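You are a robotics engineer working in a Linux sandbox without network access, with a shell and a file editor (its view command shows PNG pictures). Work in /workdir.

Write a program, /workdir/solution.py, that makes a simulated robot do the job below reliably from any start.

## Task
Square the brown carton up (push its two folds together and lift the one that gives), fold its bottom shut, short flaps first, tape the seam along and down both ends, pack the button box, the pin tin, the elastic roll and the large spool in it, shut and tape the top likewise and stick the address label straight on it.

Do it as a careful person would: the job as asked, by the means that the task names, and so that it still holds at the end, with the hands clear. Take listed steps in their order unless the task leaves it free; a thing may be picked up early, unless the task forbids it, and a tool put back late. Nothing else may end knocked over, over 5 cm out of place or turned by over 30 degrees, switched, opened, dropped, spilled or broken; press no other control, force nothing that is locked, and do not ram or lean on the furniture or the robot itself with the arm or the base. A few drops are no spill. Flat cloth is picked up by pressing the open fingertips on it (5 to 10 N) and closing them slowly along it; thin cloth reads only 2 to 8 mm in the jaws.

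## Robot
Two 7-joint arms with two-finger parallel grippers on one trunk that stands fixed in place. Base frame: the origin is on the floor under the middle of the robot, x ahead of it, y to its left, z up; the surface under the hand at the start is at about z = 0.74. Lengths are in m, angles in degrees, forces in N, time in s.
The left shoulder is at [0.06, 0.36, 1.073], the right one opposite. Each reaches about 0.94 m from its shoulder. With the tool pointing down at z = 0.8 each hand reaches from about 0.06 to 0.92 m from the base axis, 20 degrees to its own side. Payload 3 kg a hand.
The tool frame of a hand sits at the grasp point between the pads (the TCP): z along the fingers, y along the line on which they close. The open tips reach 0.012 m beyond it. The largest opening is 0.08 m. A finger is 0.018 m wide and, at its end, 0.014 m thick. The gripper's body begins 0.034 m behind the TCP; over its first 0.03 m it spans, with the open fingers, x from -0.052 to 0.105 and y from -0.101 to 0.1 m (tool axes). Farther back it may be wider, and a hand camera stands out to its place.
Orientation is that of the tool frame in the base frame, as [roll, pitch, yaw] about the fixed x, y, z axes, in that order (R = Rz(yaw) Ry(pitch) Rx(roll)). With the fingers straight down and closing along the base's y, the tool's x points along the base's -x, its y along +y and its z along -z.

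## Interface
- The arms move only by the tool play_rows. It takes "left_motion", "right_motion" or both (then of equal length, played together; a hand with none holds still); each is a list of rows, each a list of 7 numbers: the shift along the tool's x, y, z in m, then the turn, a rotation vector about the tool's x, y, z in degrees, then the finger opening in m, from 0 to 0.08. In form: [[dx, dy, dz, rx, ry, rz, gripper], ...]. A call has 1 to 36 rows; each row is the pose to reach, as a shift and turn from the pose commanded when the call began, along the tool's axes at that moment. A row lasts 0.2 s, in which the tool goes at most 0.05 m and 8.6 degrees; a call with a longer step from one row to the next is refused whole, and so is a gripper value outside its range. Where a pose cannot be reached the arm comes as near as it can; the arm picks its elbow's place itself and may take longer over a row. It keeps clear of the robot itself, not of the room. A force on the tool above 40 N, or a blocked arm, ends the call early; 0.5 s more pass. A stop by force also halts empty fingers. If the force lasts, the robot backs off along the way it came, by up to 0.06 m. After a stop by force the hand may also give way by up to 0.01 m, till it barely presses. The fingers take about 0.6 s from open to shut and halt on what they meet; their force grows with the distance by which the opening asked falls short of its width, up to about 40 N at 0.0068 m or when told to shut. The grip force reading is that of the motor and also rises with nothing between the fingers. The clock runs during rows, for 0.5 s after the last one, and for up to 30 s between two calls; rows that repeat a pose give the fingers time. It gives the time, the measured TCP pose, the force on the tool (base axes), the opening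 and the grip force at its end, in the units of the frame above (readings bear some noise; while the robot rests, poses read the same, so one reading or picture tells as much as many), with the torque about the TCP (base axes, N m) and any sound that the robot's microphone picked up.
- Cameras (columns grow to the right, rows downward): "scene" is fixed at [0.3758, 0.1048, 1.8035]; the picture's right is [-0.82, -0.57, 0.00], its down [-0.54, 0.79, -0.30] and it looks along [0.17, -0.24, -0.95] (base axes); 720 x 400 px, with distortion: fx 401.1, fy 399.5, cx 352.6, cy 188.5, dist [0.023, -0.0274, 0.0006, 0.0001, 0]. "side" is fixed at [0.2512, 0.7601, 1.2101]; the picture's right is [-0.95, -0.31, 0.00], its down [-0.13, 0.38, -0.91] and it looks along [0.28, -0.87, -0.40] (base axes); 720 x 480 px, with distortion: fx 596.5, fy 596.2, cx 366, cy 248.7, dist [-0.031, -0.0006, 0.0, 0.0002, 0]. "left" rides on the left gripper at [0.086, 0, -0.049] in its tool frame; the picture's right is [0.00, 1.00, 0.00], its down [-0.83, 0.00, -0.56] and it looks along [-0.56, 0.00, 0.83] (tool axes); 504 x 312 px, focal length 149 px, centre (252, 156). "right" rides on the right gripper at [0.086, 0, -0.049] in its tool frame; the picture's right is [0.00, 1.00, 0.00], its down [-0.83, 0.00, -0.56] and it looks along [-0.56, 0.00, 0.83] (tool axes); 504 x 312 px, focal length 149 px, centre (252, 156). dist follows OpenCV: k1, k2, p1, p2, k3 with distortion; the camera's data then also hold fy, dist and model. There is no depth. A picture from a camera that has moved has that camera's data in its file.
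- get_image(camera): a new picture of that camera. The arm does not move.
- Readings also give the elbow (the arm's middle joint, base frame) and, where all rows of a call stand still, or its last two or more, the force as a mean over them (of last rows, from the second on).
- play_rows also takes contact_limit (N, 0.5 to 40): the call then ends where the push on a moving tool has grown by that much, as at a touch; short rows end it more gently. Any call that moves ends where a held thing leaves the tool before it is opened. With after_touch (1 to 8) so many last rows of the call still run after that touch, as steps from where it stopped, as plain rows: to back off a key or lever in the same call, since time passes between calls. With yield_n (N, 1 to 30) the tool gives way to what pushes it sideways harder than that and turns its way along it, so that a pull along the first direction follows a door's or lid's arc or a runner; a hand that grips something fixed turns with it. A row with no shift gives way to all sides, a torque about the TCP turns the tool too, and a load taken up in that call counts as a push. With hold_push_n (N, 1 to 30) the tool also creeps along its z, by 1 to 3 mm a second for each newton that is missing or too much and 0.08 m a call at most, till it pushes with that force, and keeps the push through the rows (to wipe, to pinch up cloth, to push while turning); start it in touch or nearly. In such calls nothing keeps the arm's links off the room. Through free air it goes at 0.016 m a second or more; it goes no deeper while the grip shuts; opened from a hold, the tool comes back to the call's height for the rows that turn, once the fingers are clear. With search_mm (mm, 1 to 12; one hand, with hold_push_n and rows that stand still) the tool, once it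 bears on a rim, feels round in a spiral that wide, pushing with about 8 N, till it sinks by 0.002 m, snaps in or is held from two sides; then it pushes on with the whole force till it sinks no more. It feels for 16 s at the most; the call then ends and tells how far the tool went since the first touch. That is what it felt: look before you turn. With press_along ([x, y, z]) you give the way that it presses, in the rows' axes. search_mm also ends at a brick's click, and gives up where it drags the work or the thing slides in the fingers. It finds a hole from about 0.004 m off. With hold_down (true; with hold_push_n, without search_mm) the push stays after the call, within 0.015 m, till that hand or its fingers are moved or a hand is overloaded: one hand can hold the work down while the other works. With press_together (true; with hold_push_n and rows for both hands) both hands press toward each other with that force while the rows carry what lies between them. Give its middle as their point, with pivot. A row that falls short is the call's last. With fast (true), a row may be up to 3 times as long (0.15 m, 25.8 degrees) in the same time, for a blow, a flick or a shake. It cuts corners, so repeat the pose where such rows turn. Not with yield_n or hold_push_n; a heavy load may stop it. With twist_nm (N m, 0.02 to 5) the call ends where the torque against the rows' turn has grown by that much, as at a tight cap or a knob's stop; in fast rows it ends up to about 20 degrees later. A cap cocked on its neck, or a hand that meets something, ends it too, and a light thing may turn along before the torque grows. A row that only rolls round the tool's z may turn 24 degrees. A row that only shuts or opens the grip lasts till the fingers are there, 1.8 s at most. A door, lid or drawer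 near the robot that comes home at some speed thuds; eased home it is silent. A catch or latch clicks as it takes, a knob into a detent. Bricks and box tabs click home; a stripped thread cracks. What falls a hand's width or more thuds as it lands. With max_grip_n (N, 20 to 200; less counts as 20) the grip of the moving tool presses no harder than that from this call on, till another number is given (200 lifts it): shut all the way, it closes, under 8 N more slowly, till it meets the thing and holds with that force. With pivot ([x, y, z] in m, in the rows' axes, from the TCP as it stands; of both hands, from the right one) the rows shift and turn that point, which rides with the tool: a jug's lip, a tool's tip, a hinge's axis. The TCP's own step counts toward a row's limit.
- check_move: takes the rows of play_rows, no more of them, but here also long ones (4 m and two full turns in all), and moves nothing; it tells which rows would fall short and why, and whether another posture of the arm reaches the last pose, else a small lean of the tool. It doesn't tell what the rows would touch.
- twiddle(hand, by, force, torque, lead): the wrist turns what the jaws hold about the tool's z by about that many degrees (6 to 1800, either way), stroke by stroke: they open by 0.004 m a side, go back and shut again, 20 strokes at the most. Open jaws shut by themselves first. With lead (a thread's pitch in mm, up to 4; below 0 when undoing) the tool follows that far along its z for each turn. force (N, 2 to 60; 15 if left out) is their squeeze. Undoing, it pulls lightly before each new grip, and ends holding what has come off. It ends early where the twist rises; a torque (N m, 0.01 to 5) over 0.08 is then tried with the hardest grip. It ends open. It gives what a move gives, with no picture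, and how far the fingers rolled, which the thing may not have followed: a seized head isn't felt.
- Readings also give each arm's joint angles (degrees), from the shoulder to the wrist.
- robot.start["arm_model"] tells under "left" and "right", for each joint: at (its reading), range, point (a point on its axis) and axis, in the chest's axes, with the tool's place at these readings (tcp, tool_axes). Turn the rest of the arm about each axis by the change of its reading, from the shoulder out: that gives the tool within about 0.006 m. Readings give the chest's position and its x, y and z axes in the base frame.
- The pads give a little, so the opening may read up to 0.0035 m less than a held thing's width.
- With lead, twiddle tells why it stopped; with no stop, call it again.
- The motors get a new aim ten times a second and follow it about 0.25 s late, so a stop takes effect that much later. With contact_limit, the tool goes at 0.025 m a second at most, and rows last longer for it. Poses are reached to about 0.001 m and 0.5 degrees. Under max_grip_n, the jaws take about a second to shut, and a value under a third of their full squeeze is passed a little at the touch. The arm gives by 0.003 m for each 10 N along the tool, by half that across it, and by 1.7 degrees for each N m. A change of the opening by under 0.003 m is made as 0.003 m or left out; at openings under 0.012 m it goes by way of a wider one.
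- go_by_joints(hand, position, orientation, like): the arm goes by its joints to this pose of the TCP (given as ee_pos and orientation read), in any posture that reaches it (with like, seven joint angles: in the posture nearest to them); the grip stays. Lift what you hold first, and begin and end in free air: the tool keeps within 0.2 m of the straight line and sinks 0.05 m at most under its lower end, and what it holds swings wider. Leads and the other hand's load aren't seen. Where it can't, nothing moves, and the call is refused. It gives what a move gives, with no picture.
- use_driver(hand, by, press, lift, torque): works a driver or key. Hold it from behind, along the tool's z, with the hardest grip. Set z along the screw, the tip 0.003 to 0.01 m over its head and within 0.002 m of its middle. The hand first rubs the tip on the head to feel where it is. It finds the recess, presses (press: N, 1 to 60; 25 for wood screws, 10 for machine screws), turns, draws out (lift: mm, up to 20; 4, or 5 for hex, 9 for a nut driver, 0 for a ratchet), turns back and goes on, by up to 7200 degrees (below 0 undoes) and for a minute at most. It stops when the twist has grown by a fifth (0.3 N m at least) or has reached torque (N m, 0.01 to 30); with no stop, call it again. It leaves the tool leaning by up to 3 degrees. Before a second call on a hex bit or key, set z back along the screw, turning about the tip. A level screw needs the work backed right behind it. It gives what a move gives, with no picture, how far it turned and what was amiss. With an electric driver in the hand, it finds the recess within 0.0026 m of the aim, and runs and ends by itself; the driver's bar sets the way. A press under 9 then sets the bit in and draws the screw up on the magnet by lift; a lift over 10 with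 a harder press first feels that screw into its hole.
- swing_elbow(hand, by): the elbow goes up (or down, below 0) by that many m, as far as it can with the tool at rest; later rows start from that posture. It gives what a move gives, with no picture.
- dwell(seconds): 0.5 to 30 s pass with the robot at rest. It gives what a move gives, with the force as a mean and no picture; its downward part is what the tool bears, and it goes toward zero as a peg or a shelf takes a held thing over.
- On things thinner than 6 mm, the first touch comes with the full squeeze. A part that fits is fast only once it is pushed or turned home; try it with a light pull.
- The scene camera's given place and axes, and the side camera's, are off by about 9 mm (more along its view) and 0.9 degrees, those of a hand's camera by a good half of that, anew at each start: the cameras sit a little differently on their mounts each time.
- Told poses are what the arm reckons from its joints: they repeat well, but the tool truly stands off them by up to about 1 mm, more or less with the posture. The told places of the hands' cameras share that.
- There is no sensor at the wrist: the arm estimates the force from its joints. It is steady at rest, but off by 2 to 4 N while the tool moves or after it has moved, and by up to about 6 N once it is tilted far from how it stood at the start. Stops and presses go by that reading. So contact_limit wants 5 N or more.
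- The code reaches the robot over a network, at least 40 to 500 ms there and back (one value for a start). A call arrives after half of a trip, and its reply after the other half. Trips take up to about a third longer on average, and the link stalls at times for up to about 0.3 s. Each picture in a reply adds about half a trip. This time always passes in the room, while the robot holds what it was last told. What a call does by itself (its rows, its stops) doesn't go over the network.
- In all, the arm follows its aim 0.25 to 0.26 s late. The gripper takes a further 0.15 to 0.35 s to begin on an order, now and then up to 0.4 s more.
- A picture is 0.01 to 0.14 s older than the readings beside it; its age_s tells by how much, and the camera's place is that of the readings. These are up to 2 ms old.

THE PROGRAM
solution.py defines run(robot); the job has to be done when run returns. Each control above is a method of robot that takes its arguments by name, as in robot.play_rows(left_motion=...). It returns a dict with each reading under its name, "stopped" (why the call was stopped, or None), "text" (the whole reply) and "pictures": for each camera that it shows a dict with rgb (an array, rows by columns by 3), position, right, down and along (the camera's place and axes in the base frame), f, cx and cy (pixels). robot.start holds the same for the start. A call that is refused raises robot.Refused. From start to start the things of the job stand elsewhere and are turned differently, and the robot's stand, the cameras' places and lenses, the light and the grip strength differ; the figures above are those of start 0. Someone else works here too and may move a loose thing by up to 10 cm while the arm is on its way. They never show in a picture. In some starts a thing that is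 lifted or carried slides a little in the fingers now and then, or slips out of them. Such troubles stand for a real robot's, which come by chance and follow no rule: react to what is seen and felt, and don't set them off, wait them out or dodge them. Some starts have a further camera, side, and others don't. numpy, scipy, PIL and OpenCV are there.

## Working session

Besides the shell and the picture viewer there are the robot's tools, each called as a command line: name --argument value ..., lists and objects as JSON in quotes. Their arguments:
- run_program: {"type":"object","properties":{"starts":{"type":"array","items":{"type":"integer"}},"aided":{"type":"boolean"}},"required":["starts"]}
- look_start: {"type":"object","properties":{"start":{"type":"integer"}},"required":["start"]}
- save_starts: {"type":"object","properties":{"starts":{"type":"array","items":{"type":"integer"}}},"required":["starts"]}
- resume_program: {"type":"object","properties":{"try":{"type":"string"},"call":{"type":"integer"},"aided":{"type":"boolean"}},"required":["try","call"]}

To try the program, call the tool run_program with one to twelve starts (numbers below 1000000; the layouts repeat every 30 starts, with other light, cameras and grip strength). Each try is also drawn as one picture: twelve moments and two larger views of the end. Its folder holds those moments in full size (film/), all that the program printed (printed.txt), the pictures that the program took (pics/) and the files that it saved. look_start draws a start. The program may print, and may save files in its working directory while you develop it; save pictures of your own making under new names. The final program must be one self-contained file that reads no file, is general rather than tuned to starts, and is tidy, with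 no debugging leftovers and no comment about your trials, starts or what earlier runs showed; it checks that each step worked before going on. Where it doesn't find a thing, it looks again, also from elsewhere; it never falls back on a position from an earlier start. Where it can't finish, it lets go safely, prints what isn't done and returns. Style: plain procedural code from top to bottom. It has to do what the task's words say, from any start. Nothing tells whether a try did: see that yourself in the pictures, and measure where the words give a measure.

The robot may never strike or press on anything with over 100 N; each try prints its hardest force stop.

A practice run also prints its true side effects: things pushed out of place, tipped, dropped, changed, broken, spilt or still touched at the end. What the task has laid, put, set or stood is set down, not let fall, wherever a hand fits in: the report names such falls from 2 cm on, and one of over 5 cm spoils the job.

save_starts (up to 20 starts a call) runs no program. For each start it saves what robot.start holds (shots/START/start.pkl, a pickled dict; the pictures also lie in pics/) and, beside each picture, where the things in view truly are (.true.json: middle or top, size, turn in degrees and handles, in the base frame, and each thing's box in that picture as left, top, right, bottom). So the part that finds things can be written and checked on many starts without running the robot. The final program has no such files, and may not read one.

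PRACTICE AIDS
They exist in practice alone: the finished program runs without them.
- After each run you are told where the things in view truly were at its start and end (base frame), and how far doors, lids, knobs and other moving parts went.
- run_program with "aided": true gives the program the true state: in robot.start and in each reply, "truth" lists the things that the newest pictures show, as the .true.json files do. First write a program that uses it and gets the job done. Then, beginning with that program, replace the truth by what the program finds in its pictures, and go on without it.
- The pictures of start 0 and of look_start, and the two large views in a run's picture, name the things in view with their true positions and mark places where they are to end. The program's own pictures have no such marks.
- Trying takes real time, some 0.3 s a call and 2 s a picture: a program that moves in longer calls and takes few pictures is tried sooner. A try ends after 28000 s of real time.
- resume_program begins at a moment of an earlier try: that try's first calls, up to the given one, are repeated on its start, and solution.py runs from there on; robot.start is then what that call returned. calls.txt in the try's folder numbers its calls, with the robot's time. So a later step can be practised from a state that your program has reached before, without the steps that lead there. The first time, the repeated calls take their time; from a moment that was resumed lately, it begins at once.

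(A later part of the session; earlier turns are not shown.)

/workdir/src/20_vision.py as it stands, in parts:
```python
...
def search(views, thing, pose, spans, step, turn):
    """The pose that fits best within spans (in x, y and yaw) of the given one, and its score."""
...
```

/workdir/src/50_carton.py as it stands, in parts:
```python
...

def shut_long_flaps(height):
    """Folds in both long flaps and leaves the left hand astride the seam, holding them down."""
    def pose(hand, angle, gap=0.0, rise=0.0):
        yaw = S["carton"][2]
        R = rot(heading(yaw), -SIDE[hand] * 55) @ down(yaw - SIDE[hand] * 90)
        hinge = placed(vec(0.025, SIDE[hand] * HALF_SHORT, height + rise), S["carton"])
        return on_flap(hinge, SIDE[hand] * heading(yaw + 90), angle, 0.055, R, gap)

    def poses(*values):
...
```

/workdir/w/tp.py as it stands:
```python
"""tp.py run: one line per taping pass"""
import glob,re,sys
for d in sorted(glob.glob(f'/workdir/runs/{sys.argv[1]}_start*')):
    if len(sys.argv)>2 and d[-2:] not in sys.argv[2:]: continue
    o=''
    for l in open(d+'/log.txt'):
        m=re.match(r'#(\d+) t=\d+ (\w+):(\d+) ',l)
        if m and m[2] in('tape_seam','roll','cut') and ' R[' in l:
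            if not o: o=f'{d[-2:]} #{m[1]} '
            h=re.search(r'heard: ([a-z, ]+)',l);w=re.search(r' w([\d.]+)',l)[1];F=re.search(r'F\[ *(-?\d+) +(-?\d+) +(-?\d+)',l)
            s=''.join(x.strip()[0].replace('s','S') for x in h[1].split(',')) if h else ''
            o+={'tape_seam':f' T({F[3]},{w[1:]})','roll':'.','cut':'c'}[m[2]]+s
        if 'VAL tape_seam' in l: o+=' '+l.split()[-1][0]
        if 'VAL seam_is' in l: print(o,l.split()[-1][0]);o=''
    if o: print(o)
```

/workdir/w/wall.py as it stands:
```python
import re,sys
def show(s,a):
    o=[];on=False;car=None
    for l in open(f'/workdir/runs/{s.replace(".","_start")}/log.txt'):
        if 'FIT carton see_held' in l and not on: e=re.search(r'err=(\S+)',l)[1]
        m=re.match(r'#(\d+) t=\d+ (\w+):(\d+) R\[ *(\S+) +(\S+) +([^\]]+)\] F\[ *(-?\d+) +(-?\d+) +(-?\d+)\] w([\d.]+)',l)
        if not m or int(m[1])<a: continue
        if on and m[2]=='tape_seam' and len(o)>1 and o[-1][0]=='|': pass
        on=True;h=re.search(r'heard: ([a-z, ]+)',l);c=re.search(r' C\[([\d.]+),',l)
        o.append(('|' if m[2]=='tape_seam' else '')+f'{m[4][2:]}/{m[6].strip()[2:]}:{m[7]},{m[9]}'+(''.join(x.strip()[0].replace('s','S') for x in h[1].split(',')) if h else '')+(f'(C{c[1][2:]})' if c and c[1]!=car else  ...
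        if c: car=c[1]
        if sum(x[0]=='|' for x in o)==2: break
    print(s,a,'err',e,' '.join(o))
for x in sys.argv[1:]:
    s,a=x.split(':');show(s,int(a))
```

```bash
cd /workdir; python w/wall.py 102.48:128 102.48:194 102.48:442 102.48:517 102.59:128 102.59:368 102.71:145 102.71:533 102.61:395 102.77:403 | cut -c1-420; grep -n "#442 \|#443 \|#444 " runs/102_start48/log.txt | cut -c1-330;  grep -n "#368 \|#369 \|#128 " runs/102_start59/log.txt | cut -c1-330
```

```text
102.48 128 err -1.4,1.3,-0.3° |826/018:0,-2(C605) 831/003:1,-1 829/004:3,-2r 828/003:3,-3 827/003:4,-2 825/003:4,-2 825/02:3,-3 825/043:4,-3 |735/104:0,-2
102.48 194 err -1.2,0.4,-0.4° |835/019:-2,-2(C609) 839/005:0,-1 838/004:1,-1 836/005:3,-2 836/022:3,-3 836/044:2,-3 835/044:4,-2r |743/105:0,-3
102.48 442 err -2.8,0.5,-0.7° |828/952:0,-2(C597) 832/937:2,-2 83/938:2,-2 829/938:3,-2 828/938:4,-2 826/938:3,-2 826/956:3,-3 826/977:2,-4 |736/037:-1,-2
102.48 517 err -2.1,-0.0,0.2° |828/952:-1,-2(C596) 828/942:1,-2 828/938:2,-2r 826/935:3,-3Sr 829/954:1,-3SrSr 829/976:0,-3 |737/038:0,-2
102.59 128 err -0.6,2.2,-0.2° |828/016:-3,-6(C605) 832/001:0,-6r 831/002:3,-6 831/02:1,-8 83/019:2,-7r 83/041:0,-9r(C604) 829/042:2,-9 |736/102:-4,-6(C605)
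102.59 368 err -2.8,2.0,-1.2° |823/953:-2,-5(C592) 828/938:3,-6 828/956:2,-4 827/955:3,-5 825/956:3,-6(C591) 825/977:2,-7 824/977:2,-7(C59) 822/977:3,-6(C589) |732/038:-1,-6
102.71 145 err -2.7,-0.2,-0.3° |804/017:-2,-9(C574) 809/002:1,-7 808/002:1,-6r 806/002:1,-6 805/002:1,-7 804/02:2,-9 804/042:2,-8 |713/103:1,-9Sr
102.71 533 err -2.1,1.0,-0.2° |802/952:-1,-8(C576) 806/936:2,-8 805/936:3,-9r 804/936:2,-9 802/936:3,-8 802/955:2,-10 802/976:2,-9 |71/037:0,-8
102.61 395 err 1.0,1.8,-0.3° |847/954:0,-5(C625) 85/939:2,-4 85/939:4,-2 849/939:6,-3 848/956:6,-5r 848/979:6,-4r |755/039:2,-5
102.77 403 err 1.7,2.6,-0.4° |802/95:3,-7(C568) 806/935:6,-4 805/936:8,-5r 804/953:6,-7r 803/954:7,-7 802/954:8,-7(C567) 802/975:7,-9r |711/036:1,-7
440:#442 t=966 tape_seam:1375 R[ 0.828 -0.191 0.952] F[ 0 1 -2] w22.0/21 j[-17 78 35 42 54 88 89] e1.07  C[0.597,-0.145,0.792] 6/90 Bf=90 Bl=90 Tb=30 Tf=90 Tl=90 Tr=90 Wb=90 Wl=90 ~gun[0.831,-0.193,0.915]/-177/91
441:#443 t=968 roll:1351 R[ 0.832 -0.191 0.937] F[ 2 2 -2] w22.0/20 j[-14 83 35 34 53 90 98] e1.04  C[0.597,-0.145,0.792] 6/90 Bf=90 Bl=90 Tb=30 Tf=90 Tl=90 Tr=90 Wb=90 Wl=90 ~gun[0.831,-0.194,0.9]/-176/91
442:#444 t=969 roll:1354 R[ 0.83 -0.191 0.938] F[ 2 2 -2] w22.2/20 j[-15 82 34 37 53 89 97] e1.05  C[0.597,-0.145,0.792] 6/90 Bf=90 Bl=90 Tb=30 Tf=90 Tl=90 Tr=90 Wb=90 Wl=90
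126:#128 t=258 tape_seam:1375 R[ 0.828 -0.213 1.016] F[-3 3 -6] w21.8/33 j[-24 62 36 65 62 77 85] e1.17  C[0.605,-0.134,0.861] 177/90 Bb=90 Bf=90 Bl=91 Br=91 Wb=90 Wl=90 Wr=90 ~gun[0.83,-0.218,0.977]/177/90
365:#368 t=760 tape_seam:1375 R[ 0.823 -0.196 0.953] F[-2 2 -5] w21.8/32 j[-18 74 32 48 57 87 87] e1.09  C[0.592,-0.149,0.792] 6/90 Bf=90 Bl=90 Tb=30 Tf=90 Tl=90 Tr=90 Wb=90 Wl=90 ~gun[0.827,-0.201,0.913]/-175/90
366:#369 t=762 roll:1351 R[ 0.828 -0.197 0.938] F[ 3 4 -6] w21.8/32 j[-16 79 32 42 56 88 95] e1.07  C[0.592,-0.149,0.792] 6/90 Bf=90 Bl=90 Tb=30 Tf=90 Tl=90 Tr=90 Wb=90 Wl=90 ~gun[0.826,-0.201,0.899]/-176/90
```

```bash
cd /workdir; for s in 48:215:470 59:150:392; do IFS=: read n a b <<< "$s"; echo "== $n"; awk -v a=$a -v b=$b '{ if (match($0,/^#[0-9]+/)) { k=substr($0,2,RLENGTH-1)+0; if (k>=a && k<=b && $0 ~ /heard/) print } }' runs/102_start$n/log.txt | sed -E 's/ j\[[^]]*\]//; s/ C\[.*heard/ heard/' | cut -c1-170; done; sed -n '/^#450 /,/^#470 /p' runs/102_start48/log.txt | grep ' R\[' | sed -E 's/ j\[[^]]*\]//; s/ Bf=.*~gun/ gun/' | cut -c1-175
```

```text
== 48
#217 t=483 roll:1351 R[ 0.326 -0.195 0.922] F[-7 2 -1] w22.0/21 e1.37 !! heard: rip C[0.611,-0.13,0.861] -179/90 Bb=90 Bf=90 Bl=90 Br=90 Wb=92 Wl=88 Wr=88 ~gun[0.362,-0.1
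#224 t=493 cut:1367 R[ 0.412 -0.196 1.019] F[-4 2 -3] w23.2/20 e1.39 !! heard: snap C[0.612,-0.13,0.861] -179/90 Bb=90 Bf=90 Bl=90 Br=90 Wb=92 Wl=88 Wr=88
== 59
#151 t=313 cut:1367 R[ 0.412 -0.19 1.026] F[-4 4 -6] w21.8/33 e1.39 !! heard: snap C[0.611,-0.131,0.861] 178/90 Bb=90 Bf=90 Bl=91 Br=91 Tf=3 Wb=90 Wl=90 Wr=90
#450 t=984 tape_seam:1378 R[ 0.736 -0.2 1.037] F[-1 1 -2] w22.0/20 e1.23  C[0.597,-0.145,0.792] 6/90 gun[0.754,-0.201,1.003]/103/91
#451 t=985 roll:1351 R[ 0.728 -0.201 1.037] F[ 0 1 -2] w22.0/20 e1.24  C[0.597,-0.145,0.792] 6/90 gun[0.745,-0.202,1.002]/103/91
#452 t=986 roll:1354 R[ 0.728 -0.201 1.036] F[ 1 1 -2] w22.0/21 e1.23  C[0.597,-0.145,0.792] 6/90 Bf=90 Bl=90 Tb=30 Tf=90 Tl=90 Tr=90 Wb=90 Wl=90
#453 t=987 roll:1354 R[ 0.728 -0.201 1.034] F[ 0 0 -2] w22.0/21 e1.23  C[0.597,-0.145,0.792] 6/90 Bf=90 Bl=90 Tb=30 Tf=90 Tl=90 Tr=90 Wb=90 Wl=90
#454 t=988 roll:1354 R[ 0.728 -0.2 1.034] F[-1 0 -3] w22.0/21 e1.23  C[0.597,-0.145,0.792] 6/90 Bf=90 Bl=90 Tb=30 Tf=90 Tl=90 Tr=90 Wb=90 Wl=90
#455 t=990 roll:1354 R[ 0.728 -0.201 1.032] F[-1 1 -2] w22.0/20 e1.23  C[0.597,-0.145,0.792] 6/90 Bf=90 Bl=90 Tb=30 Tf=90 Tl=90 Tr=90 Wb=90 Wl=90
#456 t=991 roll:1354 R[ 0.729 -0.2 1.033] F[-1 1 -1] w22.0/20 e1.23  C[0.597,-0.145,0.792] 6/90 Bf=90 Bl=90 Tb=30 Tf=90 Tl=90 Tr=90 Wb=90 Wl=90
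#457 t=992 roll:1354 R[ 0.728 -0.2 1.032] F[0 1 4] w22.0/20 e1.23  C[0.597,-0.145,0.792] 6/90 Bf=90 Bl=90 Tb=30 Tf=90 Tl=90 Tr=90 Wb=90 Wl=90
#458 t=996 tape_seam:1381 R[ 0.613 -0.211 1.035] F[1 2 9] w22.0/20 e1.31  C[0.597,-0.145,0.792] 6/90 gun[0.638,-0.211,1.005]/10/91
#464 t=1012 tape_seam:1387 R[ 0.375 -0.233 0.976] F[-1 0 2] w22.6/21 e1.38  C[0.597,-0.145,0.792] 6/90 gun[0.414,-0.232,0.973]/6/91
#465 t=1018 tape_seam:1389 R[ 0.311 -0.238 0.885] F[-1 0 -2] w22.0/21 e1.34  C[0.597,-0.145,0.792] 6/90 gun[0.348,-0.237,0.9]/6/90
#466 t=1020 roll:1351 R[ 0.319 -0.237 0.894] F[-6 0 -2] w22.0/20 e1.34  C[0.597,-0.145,0.792] 6/90 gun[0.357,-0.236,0.906]/6/90
#467 t=1022 roll:1351 R[ 0.32 -0.238 0.881] F[-5 1 -2] w22.0/21 e1.33  C[0.597,-0.145,0.792] 6/90 gun[0.357,-0.237,0.894]/6/90
#468 t=1023 roll:1354 R[ 0.321 -0.237 0.881] F[-7 1 -2] w22.0/21 e1.33  C[0.597,-0.145,0.792] 6/90 Bf=90 Bl=90 Br=90 Tb=30 Tf=90 Tl=90 Tr=90 Wl=90
#469 t=1025 roll:1351 R[ 0.321 -0.236 0.869] F[-7 2 -2] w22.2/21 e1.31  C[0.597,-0.145,0.792] 6/90 gun[0.358,-0.236,0.88]/6/90
#470 t=1026 roll:1351 R[ 0.321 -0.237 0.856] F[-8 0 -2] w22.2/21 e1.30  C[0.597,-0.145,0.792] 6/90 gun[0.359,-0.236,0.868]/6/90
```

```bash
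cd /workdir; ls runs | sed 's/_start.*//' | sort -u | tail -30 | tr '\n' ' '; echo; for r in 088 089 090 091 092 093 094 095 096 097 098 099 100 101 102; do python w/tp.py $r 2>/dev/null | sed "s/^/$r./"; done > /tmp/passes.txt; wc -l /tmp/passes.txt; python - <<'E'
import re
n=0
for l in open('/tmp/passes.txt'):
    p=l.split(' T(')
    if len(p)<6: continue
    n+=1
    if 'r' not in p[1]: print(l.strip()[:150])
print(n)
E
```

```text
073 074 075 076 077 078 079 080 081 082 083 084 085 086 087 088 089 090 091 092 093 094 095 096 097 098 099 100 101 102 
78 /tmp/passes.txt
088.39 #206  T(-3,2.0)........... T(-4,2.0)..........r. T(-3,2.0)rr T(2,3.2)r T(3,3.6)....ccccc
102.48 #442  T(-2,2.0)....... T(-2,2.0)....... T(9,2.0) T(2,2.6) T(-2,2.0).....crcccccccS T(-2,3.4) T(-2,3.4) F F
102.59 #368  T(-5,1.8)....... T(-6,1.8)...... T(1,1.8) T(3,2.2) T(-6,1.8)....crcccccS T(-8,1.8) T(-8,1.8) F F
76
```

```bash
cd /workdir; cat > /tmp/al.py <<'E'
import glob,re,numpy as np
for r in ('096','097','098','099','102'):
  for d in sorted(glob.glob(f'/workdir/runs/{r}_start*')):
    st=0;o=None
    for l in open(d+'/log.txt'):
        m=re.match(r'#(\d+) t=\d+ (\w+):(\d+) R\[',l)
        if 'VAL tape_seam' in l: st=0
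        if not m: continue
        if m[2]=='tape_seam' and st==0: st=1;n=m[1];continue
        if st==1 and m[2]=='roll':
            c=re.search(r' C\[([^\]]+)\] (-?\d+)/(-?\d+)',l);g=re.search(r'gun\[([^\]]+)\]/(-?\d+)/(-?\d+)',l)
            if c and g:
                C=np.array(eval(c[1]));G=np.array(eval(g[1]));cy=(int(c[2])+90)%180-90;gy=(int(g[2])+90)%180-90
                a=np.radians(cy);dv=G-C;lat=-np.sin(a)*dv[0]+np.cos(a)*dv[1];lon=np.cos(a)*dv[0]+np.sin(a)*dv[1]
                o=f'{d[-11:].replace("_start",".")}#{n} {"top" if C[2]<0.82 else "bot"} cy{cy} gy{gy} roll{g[3]} lat{(abs(lat)-0.072)*1e3*np.sign(lat):.0f} lon{lon*1e3:.0f} dz{dv[2]*1e3:.0f} ';k=0
            st=2
        if st==2:
            if m[2]=='roll':
                k+=1
                if 'rip' in l and o: 
                    if 'top' in o: print(o,'rip at',k)
                    o=None
            else:
                if o: print(o,'NONE')
                o=None;st=3
E
python /tmp/al.py
```

```text
096.33#398 top cy6 gy6 roll90 lat-2 lon231 dz104  rip at 10
096.50#390 top cy15 gy14 roll90 lat1 lon230 dz107  rip at 9
096.51#383 top cy8 gy8 roll90 lat1 lon231 dz107  rip at 4
096.53#376 top cy9 gy9 roll90 lat-1 lon229 dz104  rip at 1
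096.54#417 top cy-8 gy-9 roll90 lat-1 lon229 dz105  rip at 3
096.55#398 top cy-9 gy-8 roll90 lat-0 lon227 dz105  rip at 1
099.52#373 top cy4 gy4 roll90 lat2 lon230 dz105  rip at 1
099.52#438 top cy5 gy5 roll90 lat-0 lon231 dz106  rip at 4
099.52#505 top cy6 gy5 roll90 lat-4 lon231 dz105  rip at 4
099.56#464 top cy5 gy5 roll90 lat1 lon230 dz105  rip at 3
099.57#393 top cy2 gy1 roll91 lat4 lon230 dz108  rip at 3
099.68#373 top cy11 gy11 roll90 lat3 lon231 dz104  rip at 3
099.70#379 top cy9 gy9 roll90 lat1 lon230 dz107  rip at 1
099.74#385 top cy4 gy3 roll90 lat1 lon227 dz107  rip at 1
099.75#398 top cy0 gy0 roll90 lat3 lon231 dz105  rip at 2
102.48#442 top cy6 gy4 roll91 lat-1 lon228 dz108  NONE
102.48#517 top cy7 gy5 roll91 lat2 lon226 dz112  rip at 2
102.48#584 top cy8 gy5 roll91 lat-4 lon227 dz114  rip at 6
102.52#388 top cy2 gy1 roll90 lat-0 lon230 dz104  rip at 3
102.59#368 top cy6 gy4 roll90 lat-4 lon227 dz107  NONE
102.59#438 top cy9 gy8 roll90 lat-2 lon222 dz121  rip at 5
102.61#395 top cy-4 gy-5 roll91 lat-0 lon229 dz109  rip at 4
102.63#395 top cy3 gy3 roll90 lat-0 lon229 dz107  rip at 1
102.64#405 top cy1 gy1 roll90 lat1 lon229 dz105  rip at 1
102.71#533 top cy2 gy1 roll90 lat1 lon227 dz105  rip at 2
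102.71#598 top cy2 gy1 roll90 lat-4 lon228 dz102  rip at 1
102.71#665 top cy2 gy1 roll90 lat-0 lon229 dz105  rip at 3
102.72#399 top cy-3 gy-4 roll90 lat1 lon230 dz108  rip at 1
102.77#403 top cy5 gy6 roll90 lat2 lon231 dz105  rip at 2
```

```bash
cd /workdir; for n in 48 59 61 71; do echo "== $n"; grep -h "SURVEY" runs/102_start$n/log.txt | sed -E 's/(edge [0-9.]+).*\{/\1 {/' | cut -c1-220; awk '/checkpoint 8/{p=1} /VAL tape_seam/{if(p)exit} p' runs/102_start$n/log.txt | grep "FIT carton" | cut -c1-95; done; sed -n '/^def plan_places/,/^def /p' src/40_finding.py; sed -n '/^def see_held_carton/,/^def /p' src/40_finding.py
```

```text
== 48
   SURVEY edge 0.440 {'flat spot': array([ 0.545, -0.2  ,  0.   ]), 'spot': array([ 0.555 , -0.1928,  0.    ]), 'tape spot': array([ 0.6002, -0.2   ,  0.    ])}
   FIT carton spot_carton [ 0.556 -0.191 90.654] s=0.51 err=0.6,1.2,-0.3° C[0.483,-0.193,0.792]
   FIT carton spot_carton [ 0.551 -0.194 89.104] s=0.52 err=0.4,2.2,0.1° C[0.479,-0.195,0.792] 
   FIT carton spot_carton [ 0.602 -0.198 -4.089] s=0.61 err=2.5,-0.6,1.9° C[0.607,-0.126,0.792]
   FIT carton see_held_carton [ 0.602 -0.216  5.298] s=0.42 err=-2.8,0.5,-0.7° C[0.597,-0.145,0
== 59
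   SURVEY edge 0.442 {'flat spot': array([ 0.547 , -0.2381,  0.    ]), 'spot': array([ 0.557, -0.2  ,  0.   ]), 'tape spot': array([ 0.6011, -0.2   ,  0.    ])}
   FIT carton spot_carton [ 0.557 -0.199 89.557] s=0.50 err=0.2,0.9,0.6° C[0.485,-0.199,0.792] 
   FIT carton spot_carton [ 0.555 -0.202 89.591] s=0.51 err=0.9,0.9,0.6° C[0.482,-0.202,0.792] 
   FIT carton spot_carton [ 0.602 -0.2   -4.9  ] s=0.61 err=1.1,0.6,1.1° C[0.608,-0.129,0.792] 
   FIT carton see_held_carton [ 0.597 -0.219  4.837] s=0.36 err=-2.8,2.0,-1.2° C[0.592,-0.149,0
== 61
   SURVEY edge 0.490 {'flat spot': array([ 0.595 , -0.2021,  0.    ]), 'spot': array([ 0.605, -0.2  ,  0.   ]), 'tape spot': array([ 0.6227, -0.2   ,  0.    ])}
   FIT carton spot_carton [ 0.607 -0.197 90.756] s=0.50 err=0.9,3.2,-0.2° C[0.534,-0.201,0.792]
   FIT carton spot_carton [ 0.601 -0.2   89.343] s=0.50 err=1.3,4.1,0.3° C[0.528,-0.203,0.792] 
   FIT carton spot_carton [ 0.622 -0.196 -9.563] s=0.58 err=4.3,1.3,2.4° C[0.633,-0.127,0.792] 
   FIT carton see_held_carton [ 0.621 -0.206 -4.293] s=0.41 err=1.0,1.8,-0.3° C[0.625,-0.136,0.
== 71
   SURVEY edge 0.390 {'flat spot': array([ 0.495 , -0.1743,  0.    ]), 'spot': array([ 0.505 , -0.1618,  0.    ]), 'tape spot': array([ 0.5777, -0.2   ,  0.    ])}
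   FIT carton spot_carton [ 0.505 -0.166 89.89 ] s=0.48 err=-0.2,0.5,-0.1° C[0.433,-0.166,0.792
   FIT carton spot_carton [ 0.503 -0.172 89.94 ] s=0.49 err=-0.9,0.3,-0.1° C[0.432,-0.172,0.792
   FIT carton spot_carton [ 0.577 -0.199  1.255] s=0.60 err=-0.4,-1.3,0.3° C[0.576,-0.126,0.792
   FIT carton see_held_carton [ 0.576 -0.2    1.833] s=0.38 err=-2.1,1.0,-0.2° C[0.576,-0.129,0
def plan_places():
    """Chooses where the carton lies, is turned over, packed and taped, between the gun and the things on the left."""
    edge, right = S["edge"], placed(HUB, S["tape gun"])[1] + 0.055
    things = np.r_[placed(rim(0.1, 0.085, 0, 9), S["board"]), placed(rim(0.075, 0.059, 0, 9) + 0.013 * X, S["label"])]

    def left(x):
        return things[things[:, 0] < x + 0.16, 1].min(initial=0.2)

    def place(x, room_right, room_left, wish=-0.2):
        low, high = right + room_right, left(x) - room_left
        return vec(x, np.clip(wish, low, high) if low <= high else (low + high) / 2, 0)

    S["flat spot"] = place(edge + 0.105, 0.2, 0.215)
    if abs(S["large spool"][0] - S["flat spot"][0]) < 0.055:
        S["flat spot"][1] = min(S["flat spot"][1], S["large spool"][1] - 0.328)
    S["left limit"] = left(edge + 0.105)
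    S["spot"] = place(max(edge + 0.115, 0.46), 0.215, 0.205)
    S["pack spot"] = place(max(edge + 0.09, 0.46), 0.15, 0.19, -0.16)
    S["tape spot"] = place(0.58 + 0.45 * (edge - 0.395), 0.13, 0.15)


def rest_pose(hand):
def see_held_carton(height):
    """Updates the pose of the carton whose long flaps the left hand holds down."""
    rest("right")
    pose, score = fit([look(hand) for hand in HANDS], carton(height, 90, 90), S["carton"], 0.014, 7)
    if score < GOOD - 0.1:
        raise Trouble("the long flaps are not shut")
    S["carton"] = pose


def see_tube():
```

```bash
cd /workdir; for n in 48 59 71; do echo "== $n"; awk '/checkpoint 8/{p=1} /checkpoint 9/{if(p)exit} p' runs/102_start$n/log.txt | grep "shut_long" | sed -E 's/ j\[[^]]*\]//g; s/ B[bflr]=[-0-9]+//g; s/ W[bflr]=[-0-9]+//g; s/ ~.*//; s/shut_long_flaps//' | cut -c1-230; done
```

```text
== 48
#415 t=904 :1128 L[ 0.634 -0.082 0.906] F[ 0 1 -2] w0.0/16 e1.27 R[ 0.619 -0.318 0.907] F[0 1 3] w0.0/16 e1.33  C[0.607,-0.126,0.792] -6/90 Tb=-12 Tl=82 Tr=82
#416 t=911 :1129 L[ 0.626 -0.174 0.859] F[1 1 9] w0.0/16 e1.21 R[ 0.625 -0.224 0.858] F[0 1 7] w0.0/16 e1.31  C[0.61,-0.126,0.792] -5/90 Tb=90 Tf=90 Tl=90 Tr=90
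#417 t=914 :1138 L[ 0.635 -0.061 1.006] F[0 0 0] w0.0/17 e1.32  C[0.61,-0.126,0.793] -5/90 Tb=90 Tf=23 Tl=90 Tr=90
#419 t=920 :1140 L[ 0.544 -0.095 0.905] F[0 2 1] w59.9 e1.31  C[0.61,-0.126,0.793] -5/90 Tb=90 Tf=23 Tl=90 Tr=90
#420 t=926 :1141 L[ 0.538 -0.193 0.859] F[ 0 3 13] w59.9 e1.24  C[0.597,-0.145,0.792] 6/90 Tb=90 Tf=90 Tl=90 Tr=90
#421 t=929 :1144 R[ 0.616 -0.338 1.007] F[-1 1 2] w0.0/16 e1.36  C[0.597,-0.145,0.792] 6/90 Tb=30 Tf=90 Tl=90 Tr=90
== 59
#342 t=701 :1128 L[ 0.637 -0.083 0.906] F[0 2 2] w0.0/25 e1.27 R[ 0.616 -0.321 0.907] F[-1 2 -2] w0.0/25 e1.33  C[0.608,-0.129,0.792] -6/90 Tb=-12 Tl=84 Tr=83
#343 t=709 :1129 L[ 0.63 -0.176 0.858] F[0 1 7] w0.0/25 e1.21 R[ 0.624 -0.228 0.858] F[-2 2 8] w0.0/25 e1.31  C[0.609,-0.129,0.792] -6/90 Tb=90 Tf=90 Tl=90 Tr=90
#344 t=712 :1138 L[ 0.639 -0.064 1.007] F[1 2 0] w0.0/25 e1.31  C[0.609,-0.129,0.793] -6/90 Tb=90 Tf=23 Tl=90 Tr=90
#346 t=717 :1140 L[ 0.544 -0.097 0.905] F[-2 0 1] w59.7 e1.31  C[0.609,-0.129,0.792] -6/90 Tb=90 Tf=23 Tl=90 Tr=90
#347 t=723 :1141 L[ 0.537 -0.193 0.859] F[-1 0 14] w59.7 e1.24  C[0.592,-0.149,0.792] 6/90 Tb=90 Tf=90 Tl=90 Tr=90
#348 t=726 :1144 R[ 0.614 -0.341 1.007] F[-2 4 -1] w0.0/25 e1.36  C[0.592,-0.149,0.792] 6/90 Tb=30 Tf=90 Tl=90 Tr=90
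== 71
#507 t=1161 :1128 L[ 0.599 -0.08 0.907] F[ 2 0 -1] w0.0/15 e1.30 R[ 0.605 -0.317 0.907] F[ 2 -2 -2] w0.0/15 e1.33  C[0.576,-0.126,0.792] 1/90 Tb=-12 Tl=84 Tr=84
#508 t=1168 :1129 L[ 0.6 -0.174 0.859] F[ 3 -1 7] w0.0/15 e1.24 R[ 0.603 -0.225 0.859] F[ 0 -1 8] w0.0/15 e1.32  C[0.577,-0.127,0.793] 1/90 Tb=90 Tf=90 Tl=90 Tr=90
#509 t=1172 :1138 L[ 0.598 -0.06 1.006] F[3 1 0] w0.0/15 e1.34  C[0.577,-0.127,0.793] 1/90 Tb=90 Tf=23 Tl=90 Tr=90
#511 t=1178 :1140 L[ 0.509 -0.101 0.905] F[ 1 -1 -1] w60.4 e1.32  C[0.577,-0.127,0.793] 1/90 Tb=90 Tf=23 Tl=90 Tr=90
#512 t=1184 :1141 L[ 0.512 -0.2 0.859] F[ 2 0 16] w60.4 e1.23  C[0.576,-0.129,0.792] 2/90 Tb=90 Tf=90 Tl=90 Tr=90
#513 t=1187 :1144 R[ 0.604 -0.338 1.007] F[-1 0 -3] w0.0/16 e1.36  C[0.576,-0.129,0.792] 2/90 Tb=90 Tf=90 Tl=90 Tr=90
```

```bash
cd /workdir; cat > /tmp/sw.py <<'E'
import glob,re,numpy as np,sys
for r in sys.argv[1:]:
  for d in sorted(glob.glob(f'/workdir/runs/{r}_start*')):
    L=open(d+'/log.txt').read().split('\n');e=''
    idx=[]
    for i,l in enumerate(L):
        if 'FIT carton spot_carton' in l: e=re.search(r'err=(\S+)',l)[1]
        if 'FIT carton see_held' in l and i>3:
            S=[x for x in L[max(0,i-12):i] if 'shut_long_flaps' in x][-3:]
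            if len(S)<3: continue
            def C(x):
                c=re.search(r' C\[([^\]]+)\] (-?\d+)/',x);return np.array(eval(c[1])),(int(c[2])+90)%180-90
            try: (a,ya),(b,yb)=C(S[0]),C(S[1])
            except Exception: continue
            top=a[2]<0.82
            fl=' '.join(re.findall(r'%s[bf]=\d+'%('T' if top else 'B'),S[2]))
            F=re.search(r'F\[([^\]]+)\]',S[1])[1]
            if top or abs(yb-ya)>2: print(d[-11:].replace('_start','.'),'top' if top else 'bot',f'x{a[0]:.3f} yaw{ya}->{yb} dy{(b-a)[1]*1e3:.0f} err {e}',fl,'F',F,re.search(r's=(\S+)',l)[1])
E
python /tmp/sw.py 093 094 095 096 097 098 099 102
```

```text
099.50 top x0.516 yaw13->15 dy-3 err 2.3,0.5,-0.0° Tb=90 Tf=90 F  2 0 19 0.41
099.52 top x0.584 yaw-1->4 dy-9 err 2.8,0.3,1.1° Tb=90 Tf=90 F  1 -1 17 0.45
099.52 top x0.583 yaw5->5 dy0 err 1.1,0.7,-0.1° Tb=90 Tf=90 F  2 -2 14 0.39
099.52 top x0.586 yaw6->6 dy0 err 1.3,0.8,-0.5° Tb=90 Tf=90 F  1 -2 15 0.39
099.56 top x0.579 yaw2->5 dy-7 err 4.3,-1.0,2.3° Tb=90 Tf=90 F -1 2 14 0.41
099.57 top x0.573 yaw2->2 dy-2 err 2.5,-0.7,1.5° Tb=90 Tf=90 F -1 2 15 0.38
099.68 top x0.549 yaw7->11 dy-9 err 2.0,0.6,1.2° Tb=90 Tf=90 F  3 -2 16 0.41
099.70 top x0.546 yaw7->9 dy-4 err 2.2,-1.1,0.6° Tb=90 Tf=90 F  1 0 16 0.39
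099.74 top x0.582 yaw0->4 dy-6 err 2.3,0.4,0.9° Tb=90 Tf=90 F -1 1 16 0.45
099.75 top x0.604 yaw-4->0 dy-7 err 3.9,-0.9,2.3° Tb=90 Tf=90 F  1 1 17 0.42
102.48 top x0.610 yaw-5->6 dy-19 err 2.5,-0.6,1.9° Tb=30 Tf=90 F  0 3 13 0.42
102.48 top x0.598 yaw5->7 dy-5 err -0.1,-0.4,-0.6° Tb=90 Tf=90 F  0 3 17 0.44
102.48 top x0.597 yaw8->8 dy0 err -0.1,-1.3,-0.9° Tb=90 Tf=90 F  0 3 14 0.40
102.52 top x0.584 yaw-1->2 dy-4 err 1.8,0.2,0.8° Tb=90 Tf=90 F  1 -2 17 0.44
102.59 top x0.609 yaw-6->6 dy-20 err 1.1,0.6,1.1° Tb=30 Tf=90 F -1 0 14 0.36
102.59 top x0.599 yaw6->9 dy-5 err 0.5,0.7,-0.2° Tb=90 Tf=90 F -1 0 15 0.38
102.61 top x0.635 yaw-10->-4 dy-9 err 4.3,1.3,2.4° Tb=90 Tf=90 F  2 0 13 0.41
102.63 top x0.581 yaw0->3 dy-6 err 1.5,-1.7,1.0° Tb=90 Tf=90 F  1 -1 16 0.40
102.64 top x0.608 yaw-5->1 dy-11 err 3.7,-0.1,2.8° Tb=90 Tf=90 F  1 -3 12 0.42
102.71 top x0.577 yaw1->2 dy-2 err -0.4,-1.3,0.3° Tb=90 Tf=90 F  2 0 16 0.38
102.71 top x0.576 yaw2->2 dy0 err -1.1,-0.1,0.2° Tb=90 Tf=90 F  2 -2 15 0.37
102.71 top x0.576 yaw2->2 dy0 err -0.7,-0.3,0.1° Tb=90 Tf=90 F  1 0 16 0.37
102.72 top x0.636 yaw-9->-3 dy-10 err 5.6,-1.3,3.1° Tb=90 Tf=90 F -2 0 13 0.41
102.77 top x0.571 yaw3->5 dy-3 err 3.9,0.9,1.7° Tb=90 Tf=90 F -2 3 24 0.43
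```

```bash
cd /workdir; awk '/checkpoint 4/{p=1} p' runs/102_start66/log.txt | sed -E 's/ j\[[^]]*\]//g; s/ [BTW][bflr]=[-0-9]+//g; s/ e[0-9.]+//g' | grep -v "roll:\|cut:" | cut -c1-190 | head -70; python w/tp.py 102 66; cat runs/102_start66/printed.txt | tail -3
```

```text
=== checkpoint 4 113
#114 t=253 reach:233 R[ 0.459 -0.563 0.925] F[ 0 -1 2] w80.1  C[0.521,-0.132,0.861] -170/90
#115 t=254 close_in:948 R[ 0.458 -0.564 0.925] F[1 0 1] w80.1  C[0.521,-0.132,0.861] -170/90
   FIT tape gun still_there [ 0.49  -0.536 12.41 ] s=0.76 err=2.2,1.4,0.4° C[0.521,-0.132,0.861] -170/90
#117 t=256 close_in:948 R[ 0.457 -0.561 0.836] F[-2 -1 1] w80.1  C[0.521,-0.132,0.861] -170/90
   FIT tape gun still_there [ 0.491 -0.536 12.115] s=0.80 err=3.4,0.7,0.1° C[0.521,-0.132,0.861] -170/90
#119 t=258 grip_gun:1248 R[ 0.457 -0.561 0.81 ] F[-2 0 2] w50.1  C[0.521,-0.132,0.861] -170/90
#120 t=260 grip_gun:1249 R[ 0.457 -0.561 0.765] F[ 1 -1 0] w50.1  C[0.521,-0.132,0.861] -170/90
#121 t=262 grip_gun:1250 R[ 0.457 -0.561 0.766] F[-1 0 4] w22.1/24  C[0.521,-0.132,0.861] -170/90
   VAL gun_seat (116, 44, 0.77)
#123 t=267 take_gun:1296 R[ 0.458 -0.562 0.854] F[ 0 -2 -3] w21.8/23  C[0.521,-0.132,0.861] -170/90 ~gun[0.49,-0.547,0.87]/13/52
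#124 t=271 bring_gun:1308 R[ 0.453 -0.401 1.081] F[-2 -5 -2] w21.8/24  C[0.521,-0.132,0.861] -170/90 ~gun[0.488,-0.405,1.098]/0/90
#125 t=276 bring_gun:1309 R[ 0.742 -0.162 1.143] F[ 0 -4 -1] w21.8/24  C[0.521,-0.132,0.861] -170/90 ~gun[0.752,-0.163,1.105]/-173/90
   VAL gun_seat (121, 69, 0.19)
   VAL sits_alike True
#127 t=278 hold_down:1344 L[ 0.47 -0.209 0.927] F[ 0 2 14] w60.2  C[0.521,-0.132,0.861] -170/90
#128 t=279 tape_seam:1375 R[ 0.754 -0.159 1.021] F[-1 -4 -2] w21.8/23  C[0.521,-0.132,0.861] -170/90 ~gun[0.758,-0.161,0.982]/-171/90
#136 t=297 tape_seam:1378 R[ 0.664 -0.175 1.106] F[ 0 -3 -1] w22.1/23  C[0.521,-0.131,0.861] -170/90 ~gun[0.681,-0.175,1.07]/83/90
#142 t=307 tape_seam:1381 R[ 0.542 -0.195 1.106] F[ 0 -3 8] w21.8/24 !! heard: rip, rip, rip C[0.521,-0.131,0.861] -170/90 ~gun[0.567,-0.195,1.074]/11/90
#143 t=311 tape_seam:1383 L[ 0.523 -0.141 0.937] F[-2 3 -1] w60.2  C[0.521,-0.131,0.861] -170/90
#144 t=312 hold_down:1344 L[ 0.524 -0.141 0.928] F[-1 2 14] w60.2  C[0.521,-0.131,0.861] -170/90
#145 t=314 hold_down:1344 L[ 0.525 -0.141 0.927] F[-1 1 18] w60.2  C[0.521,-0.131,0.861] -170/90
#146 t=321 tape_seam:1387 R[ 0.307 -0.236 1.047] F[ 2 -4 6] w22.4/24 !! heard: rip, rip, rip, rip C[0.521,-0.13,0.861] -170/90 ~gun[0.346,-0.233,1.043]/10/90
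#147 t=327 tape_seam:1389 R[ 0.243 -0.247 0.953] F[ 0 -3 -2] w21.8/24  C[0.521,-0.13,0.861] -170/90 ~gun[0.28,-0.245,0.967]/10/90
#158 t=347 tape_seam:1395 R[ 0.301 -0.237 1.157] F[-1 -4 -3] w22.4/24  C[0.521,-0.131,0.861] -169/90 ~gun[0.336,-0.235,1.138]/9/90
#159 t=350 tape_seam:1396 L[ 0.507 -0.051 1.079] F[ 0 1 -3] w60.2  C[0.521,-0.131,0.861] -169/90
#160 t=354 tape_seam:1397 R[ 0.453 -0.401 1.08 ] F[-1 -3 -2] w21.8/24  C[0.521,-0.131,0.861] -169/90 ~gun[0.488,-0.405,1.097]/-1/90
   VAL tape_seam True
#161 t=356 put_back:251 R[ 0.454 -0.466 0.994] F[-1 -1 2] w0.0/17 !! heard: thud | stopped in row 6 (right hand): the held thing left the tool; the commanded pose is now the measured one C[0
#162 t=357 look_around:918 R[ 0.455 -0.466 1. ] F[ 0 -2 1] w80.1  C[0.535,-0.054,0.861] -177/90 ~gun[0.401,-0.245,0.789]/-62/90
#163 t=360 look_around:920 R[ 0.39 -0.536 1.06 ] F[0 0 1] w80.1  C[0.535,-0.054,0.861] -177/90
#165 t=362 look_around:920 R[ 0.46 -0.677 1.06 ] F[0 1 1] w80.1  C[0.535,-0.054,0.861] -177/90
   FIT tape gun find [  0.639  -0.846 -60.863] s=0.21 err=238.3,-601.3,1.1° C[0.535,-0.054,0.861] -177/90
   FIT gun, plate on the left find [  0.589  -0.271 159.183] s=0.31 err=? C[0.535,-0.054,0.861] -177/90
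   FIT gun, plate on the right find [  0.404  -0.245 -63.657] s=0.64 err=? C[0.535,-0.054,0.861] -177/90
   FIT gun, upside down find [   0.753   -0.34  -121.166] s=0.25 err=? C[0.535,-0.054,0.861] -177/90
#167 t=369 reach:233 R[ 0.355 -0.147 0.963] F[0 0 1] w80.1  C[0.535,-0.054,0.861] -177/90
#168 t=370 close_in:948 R[ 0.355 -0.147 0.963] F[0 0 1] w80.1  C[0.535,-0.054,0.861] -177/90
   FIT gun, plate on the right still_there [  0.4    -0.243 -61.828] s=0.65 err=? C[0.535,-0.054,0.861] -177/90
#170 t=372 close_in:948 R[ 0.349 -0.146 0.892] F[0 1 2] w80.1  C[0.535,-0.054,0.861] -177/90
   FIT gun, plate on the right still_there [  0.4    -0.244 -62.14 ] s=0.66 err=? C[0.535,-0.054,0.861] -177/90
#172 t=374 grip_gun:1248 R[ 0.355 -0.143 0.866] F[-1 0 -2] w61.0 !! stopped in row 4 (right hand): the force on the tool passed its limit at 51 N (the readings are from after the stop); the 
66 #128  T(-2,1.8)..r....r.r T(-1,2.1).....r T(8,1.8)rrr T(6,2.4)rrrr T(-2,1.8).r.r..rccccccS T(-3,2.4) T(-2,1.8) T
TROUBLE in taping its bottom call 172 : stopped in row 4 (right hand): the force on the tool passed its limit at 51 N (the readings are from after the stop); the commanded pose is now the measured one ['<lambda>:1756', 'tape_shut:1690', 'find_lost_gun:1280']
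cps {1: 15, 2: 47, 3: 60, 4: 113} t=374
```

```bash
cd /workdir; cat src/40_finding.py
```

```text
# ---------------------------------------------------------------- finding

ITEMS = ("button box", "pin tin", "elastic roll", "large spool")
ROUND = ITEMS[2:]
SPOOL = ("large spool", "fallen spool")
GUN = ("tape gun", "gun, plate on the left", "gun, plate on the right", "gun, upside down")
GOOD = 0.35                      # a thing counts as found from this score on

# Where each thing is searched for at first: a pose, and the spans in x, y and yaw around it.
AREAS = {"flat carton": (vec(0.6, -0.2, 15), (0.22, 0.25, 90)), "tape gun": (vec(0.6, -0.5, 0), (0.22, 0.2, 60)),
         "label": (vec(0.7, 0.07, 0), (0.22, 0.22, 60)), "board": (vec(0.55, 0.12, 0), (0.2, 0.24, 90))}


def look_from(left, right):
    move(left=left, right=right)
    return [look(hand) for hand in HANDS]


def overview(x, y):
    """Pictures from both hands, the cameras pointing straight down on either side of a place."""
    return look_from(*[(vec(x, y + 0.2 * side, 1.05), rot(Y, 33) @ down(0), 0.08) for side in (1, -1)])


def spans_of(name, distance, turn):
    return distance, distance, 0 if name in ROUND else turn


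def survey():
    """Finds the table's edge and all things, and with them how the hands' cameras truly sit."""
    views = look_from((vec(0.42, 0.15, 1.1), down(0)), (vec(0.42, -0.35, 1.1), down(0)))
    views += overview(0.62, -0.12) + overview(0.52, 0)
    for hand in HANDS:
        find_pads([view for view in views if view["hand"] == hand])
    S["edge"] = search(views, table_edge(), vec(0.4, -0.15, 0), (0.16, 0, 0), 0.002, 1)[0][0]
    elsewhere = [(0.62, 0.08), (0.58, -0.24)]
    for name in (*AREAS, *ITEMS):
        pose, spans = AREAS.get(name) or (S["board"], spans_of(name, 0.13, 90))
        S[name], score = find(views, THINGS[name], pose, spans)
        while score < GOOD and elsewhere:
            views += overview(*elsewhere.pop(0))
            S[name], score = find(views, THINGS[name], pose, spans)
        if score < GOOD:
            raise Trouble(f"the {name} is not to be seen")
    views += look_from((at(S["board"], 0.98), down(-90)), gun_grip("tape gun", 0.2))
    views += look_from((at(S["board"], 1.0), down(0)), (at(S["flat carton"] - 0.08 * Y, 0.98), down(90)))
    hub = edges(*circle(0.0355, 0.054), closed=True), []
    names = [name for name in (*AREAS, *ITEMS) if name != "tape gun"]
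    poses = refine(views, [THINGS[name] for name in names] + [hub],
                   [S[name] for name in names] + [at(placed(HUB, S["tape gun"]), 0)], views[:2])
    S.update(zip(names, poses))
    S["carton"] = S["flat carton"]


def plan_places():
    """Chooses where the carton lies, is turned over, packed and taped, between the gun and the things on the left."""
    edge, right = S["edge"], placed(HUB, S["tape gun"])[1] + 0.055
    things = np.r_[placed(rim(0.1, 0.085, 0, 9), S["board"]), placed(rim(0.075, 0.059, 0, 9) + 0.013 * X, S["label"])]

    def left(x):
        return things[things[:, 0] < x + 0.16, 1].min(initial=0.2)

    def place(x, room_right, room_left, wish=-0.2):
        low, high = right + room_right, left(x) - room_left
        return vec(x, np.clip(wish, low, high) if low <= high else (low + high) / 2, 0)

    S["flat spot"] = place(edge + 0.105, 0.2, 0.215)
    if abs(S["large spool"][0] - S["flat spot"][0]) < 0.055:
        S["flat spot"][1] = min(S["flat spot"][1], S["large spool"][1] - 0.328)
    S["left limit"] = left(edge + 0.105)
    S["spot"] = place(max(edge + 0.115, 0.46), 0.215, 0.205)
    S["pack spot"] = place(max(edge + 0.09, 0.46), 0.15, 0.19, -0.16)
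    S["tape spot"] = place(0.58 + 0.45 * (edge - 0.395), 0.13, 0.15)


def rest_pose(hand):
    """Clear of the carton, with the camera turned to it."""
    x, y, _ = S["carton"]
    return vec(np.clip(x - 0.04, 0.42, 0.56), y + SIDE[hand] * 0.34, 1.08), rot(X, -SIDE[hand] * 20) @ down(0)


def rest(*hands):
    hands = [hand for hand in hands if np.linalg.norm(place_of(hand) - rest_pose(hand)[0]) > 0.04
             or angle_between(turn_of(hand), rest_pose(hand)[1]) > 5]
    if hands:
        move(**{hand: [(at(place_of(hand), max(place_of(hand)[2], 1.05)), None), (rest_pose(hand)[0], None, 0.08)]
                for hand in hands}, may_stop=True)
    for hand in hands:
        reach(hand, *rest_pose(hand))


def spot_carton(views, thing, span=0.024):
    """The carton's pose and score: near where it should be, else anywhere around."""
    near = fit(views, thing, S["carton"], span, 8)
    if near[1] > GOOD + 0.12:
        return near
    far = find(views, thing, S["carton"], (0.14, 0.14, 45))
    return far if far[1] > near[1] + 0.05 else near


def see_carton(thing):
    """Updates the carton's pose from both cameras, the hands standing back. Returns the views."""
    rest(*HANDS)
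    views = [look(hand) for hand in HANDS]
    pose, score = spot_carton(views, thing)
    if score < GOOD:
        views = look_from(*[(place_of(hand) + vec(-0.08, -0.08 * SIDE[hand], 0.05), None) for hand in HANDS])
        pose, score = spot_carton(views, thing)
    if score < GOOD:
        raise Trouble("the carton does not look as it should")
    S["carton"] = pose
    return views


def see_held_carton(height):
    """Updates the pose of the carton whose long flaps the left hand holds down."""
    rest("right")
    pose, score = fit([look(hand) for hand in HANDS], carton(height, 90, 90), S["carton"], 0.014, 7)
    if score < GOOD - 0.1:
        raise Trouble("the long flaps are not shut")
    S["carton"] = pose


def see_tube():
    """Updates the pose of the carton that lies on a long wall, and returns how far its short walls have risen."""
    rest(*HANDS)
    views = [look(hand) for hand in HANDS]
    for angles in ((85,), (0, 16, 26, 35, 45, 60)):
        (pose, score), angle = max(((spot_carton(views, tube(a)), a) for a in angles), key=lambda found: found[0][1])
        if score > GOOD:
            S["carton"] = pose
            return angle
    raise Trouble("the carton does not look as it should")


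def flap_angles(views, height, long, short, pair):
    """How far the long (pair is Y) or short (X) flaps are turned in, judged by their free edges."""
    faces, found = carton(height, long, short)[1], []
    for way in (pair, -pair):
        others = [face for face in faces if not np.allclose(face[0], flap(height, way, 0)[0])]
        angles = np.arange(-110, 120, 2)
        fits = [scores(views, (edges(*face[[1, 2, 3, 0]]), others + [face]), S["carton"])[0]
                for face in (flap(height, way, angle) for angle in angles)]
        found.append(angles[np.argmax(fits)])
    return np.array(found)


def relative(points, pose):
    """The inverse of placed."""
    return (points - at(pose, TABLE)) @ rot(Z, pose[2])


def sunk(name):
    """How far an item stands below the board's top, which it may have left."""
    off_board = (abs(relative(at(S[name], 0), S["board"])[:2]) > (0.1, 0.085)).any()
    return BOARD * (name in ITEMS + SPOOL and off_board)


def as_it_lies(name):
    model, faces = THINGS[name]
    return np.c_[model[:, :3] - sunk(name) * Z, model[:, 3:]], [face - sunk(name) * Z for face in faces]


def outline(name):
    model = as_it_lies(name)[0]
    return placed(model[model[:, 7] > 0, :3], S[name])


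def without_others(view):
    """Blanks the open carton, the label and the items that still wait, so that none passes for the one in search."""
    bodies = [outline(name) for name in S["waiting"] + ["label"]]
    bodies.append(placed(np.r_[rectangle(HALF_LONG, HALF_SHORT, 0), rectangle(HALF_LONG, HALF_SHORT, UPRIGHT)],
                         S["carton"]))
    for body in bodies:
        view["maps"][:, spanned(view, body)] = -1
    return view


def look_around(hand, name):
    """Searches for a thing that is not where it was, from high over several places. Tells as what it was found."""
    middle, views = at(vec(S["edge"] + 0.2, S[name][1]), S[name][2]), []
    go(hand, at(place_of(hand), max(place_of(hand)[2], 1.0)), opening=0.08, may_stop=True)
    for back, aside in ((0.1, 0), (0.03, 0.14), (0.06, -0.12)):
        go(hand, vec(middle[0] - back, middle[1] + aside * SIDE[hand], 1.06), rot(Y, 18) @ down(0), may_stop=True)
        views.append(without_others(look(hand)) if name in ITEMS + SPOOL else look(hand))
        if len(views) > 1:
            found = {form: find(views, THINGS[form], middle, (0.25, *spans_of(form, 0.3, 180)[1:]))
                     for form in (SPOOL if name in SPOOL else GUN if name in GUN else [name])}
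            form = max(found, key=lambda form: found[form][1])
            pose, score = found[form]
            if score > GOOD + 0.08:
                S[form] = at(pose, wrap(pose[2]))
                return form
    raise Trouble(f"the {name} is not to be seen")


def still_there(eye, name):
    """Looks at a thing again and updates its pose. Tells whether it lies about where it did."""
    before = S[name]
    pose, score = fit([look(eye)], as_it_lies(name), before, 0.016, spans_of(name, 0, 9)[2])
    if score < GOOD - 0.07:
        return False
    S[name] = at(pose, before[2]) if name in ROUND else pose
    return np.hypot(*(S[name] - before)[:2]) < 0.012 and abs(S[name][2] - before[2]) < 7


def close_in(hand, name, viewpoint, rises, eye=None):
    """Comes down on a thing, looking at each of the rises, and starts anew wherever it is not as expected."""
    for _ in range(4):
        reach(hand, *viewpoint(name, rises[0]))
        for rise in rises:
            if go(hand, *viewpoint(name, rise), 0.08, step=0.03, may_stop=True) or not still_there(eye or hand, name):
                break
        else:
            return name
        name = look_around(hand, name)
    raise Trouble(f"the {name} does not stay where it is seen")
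```

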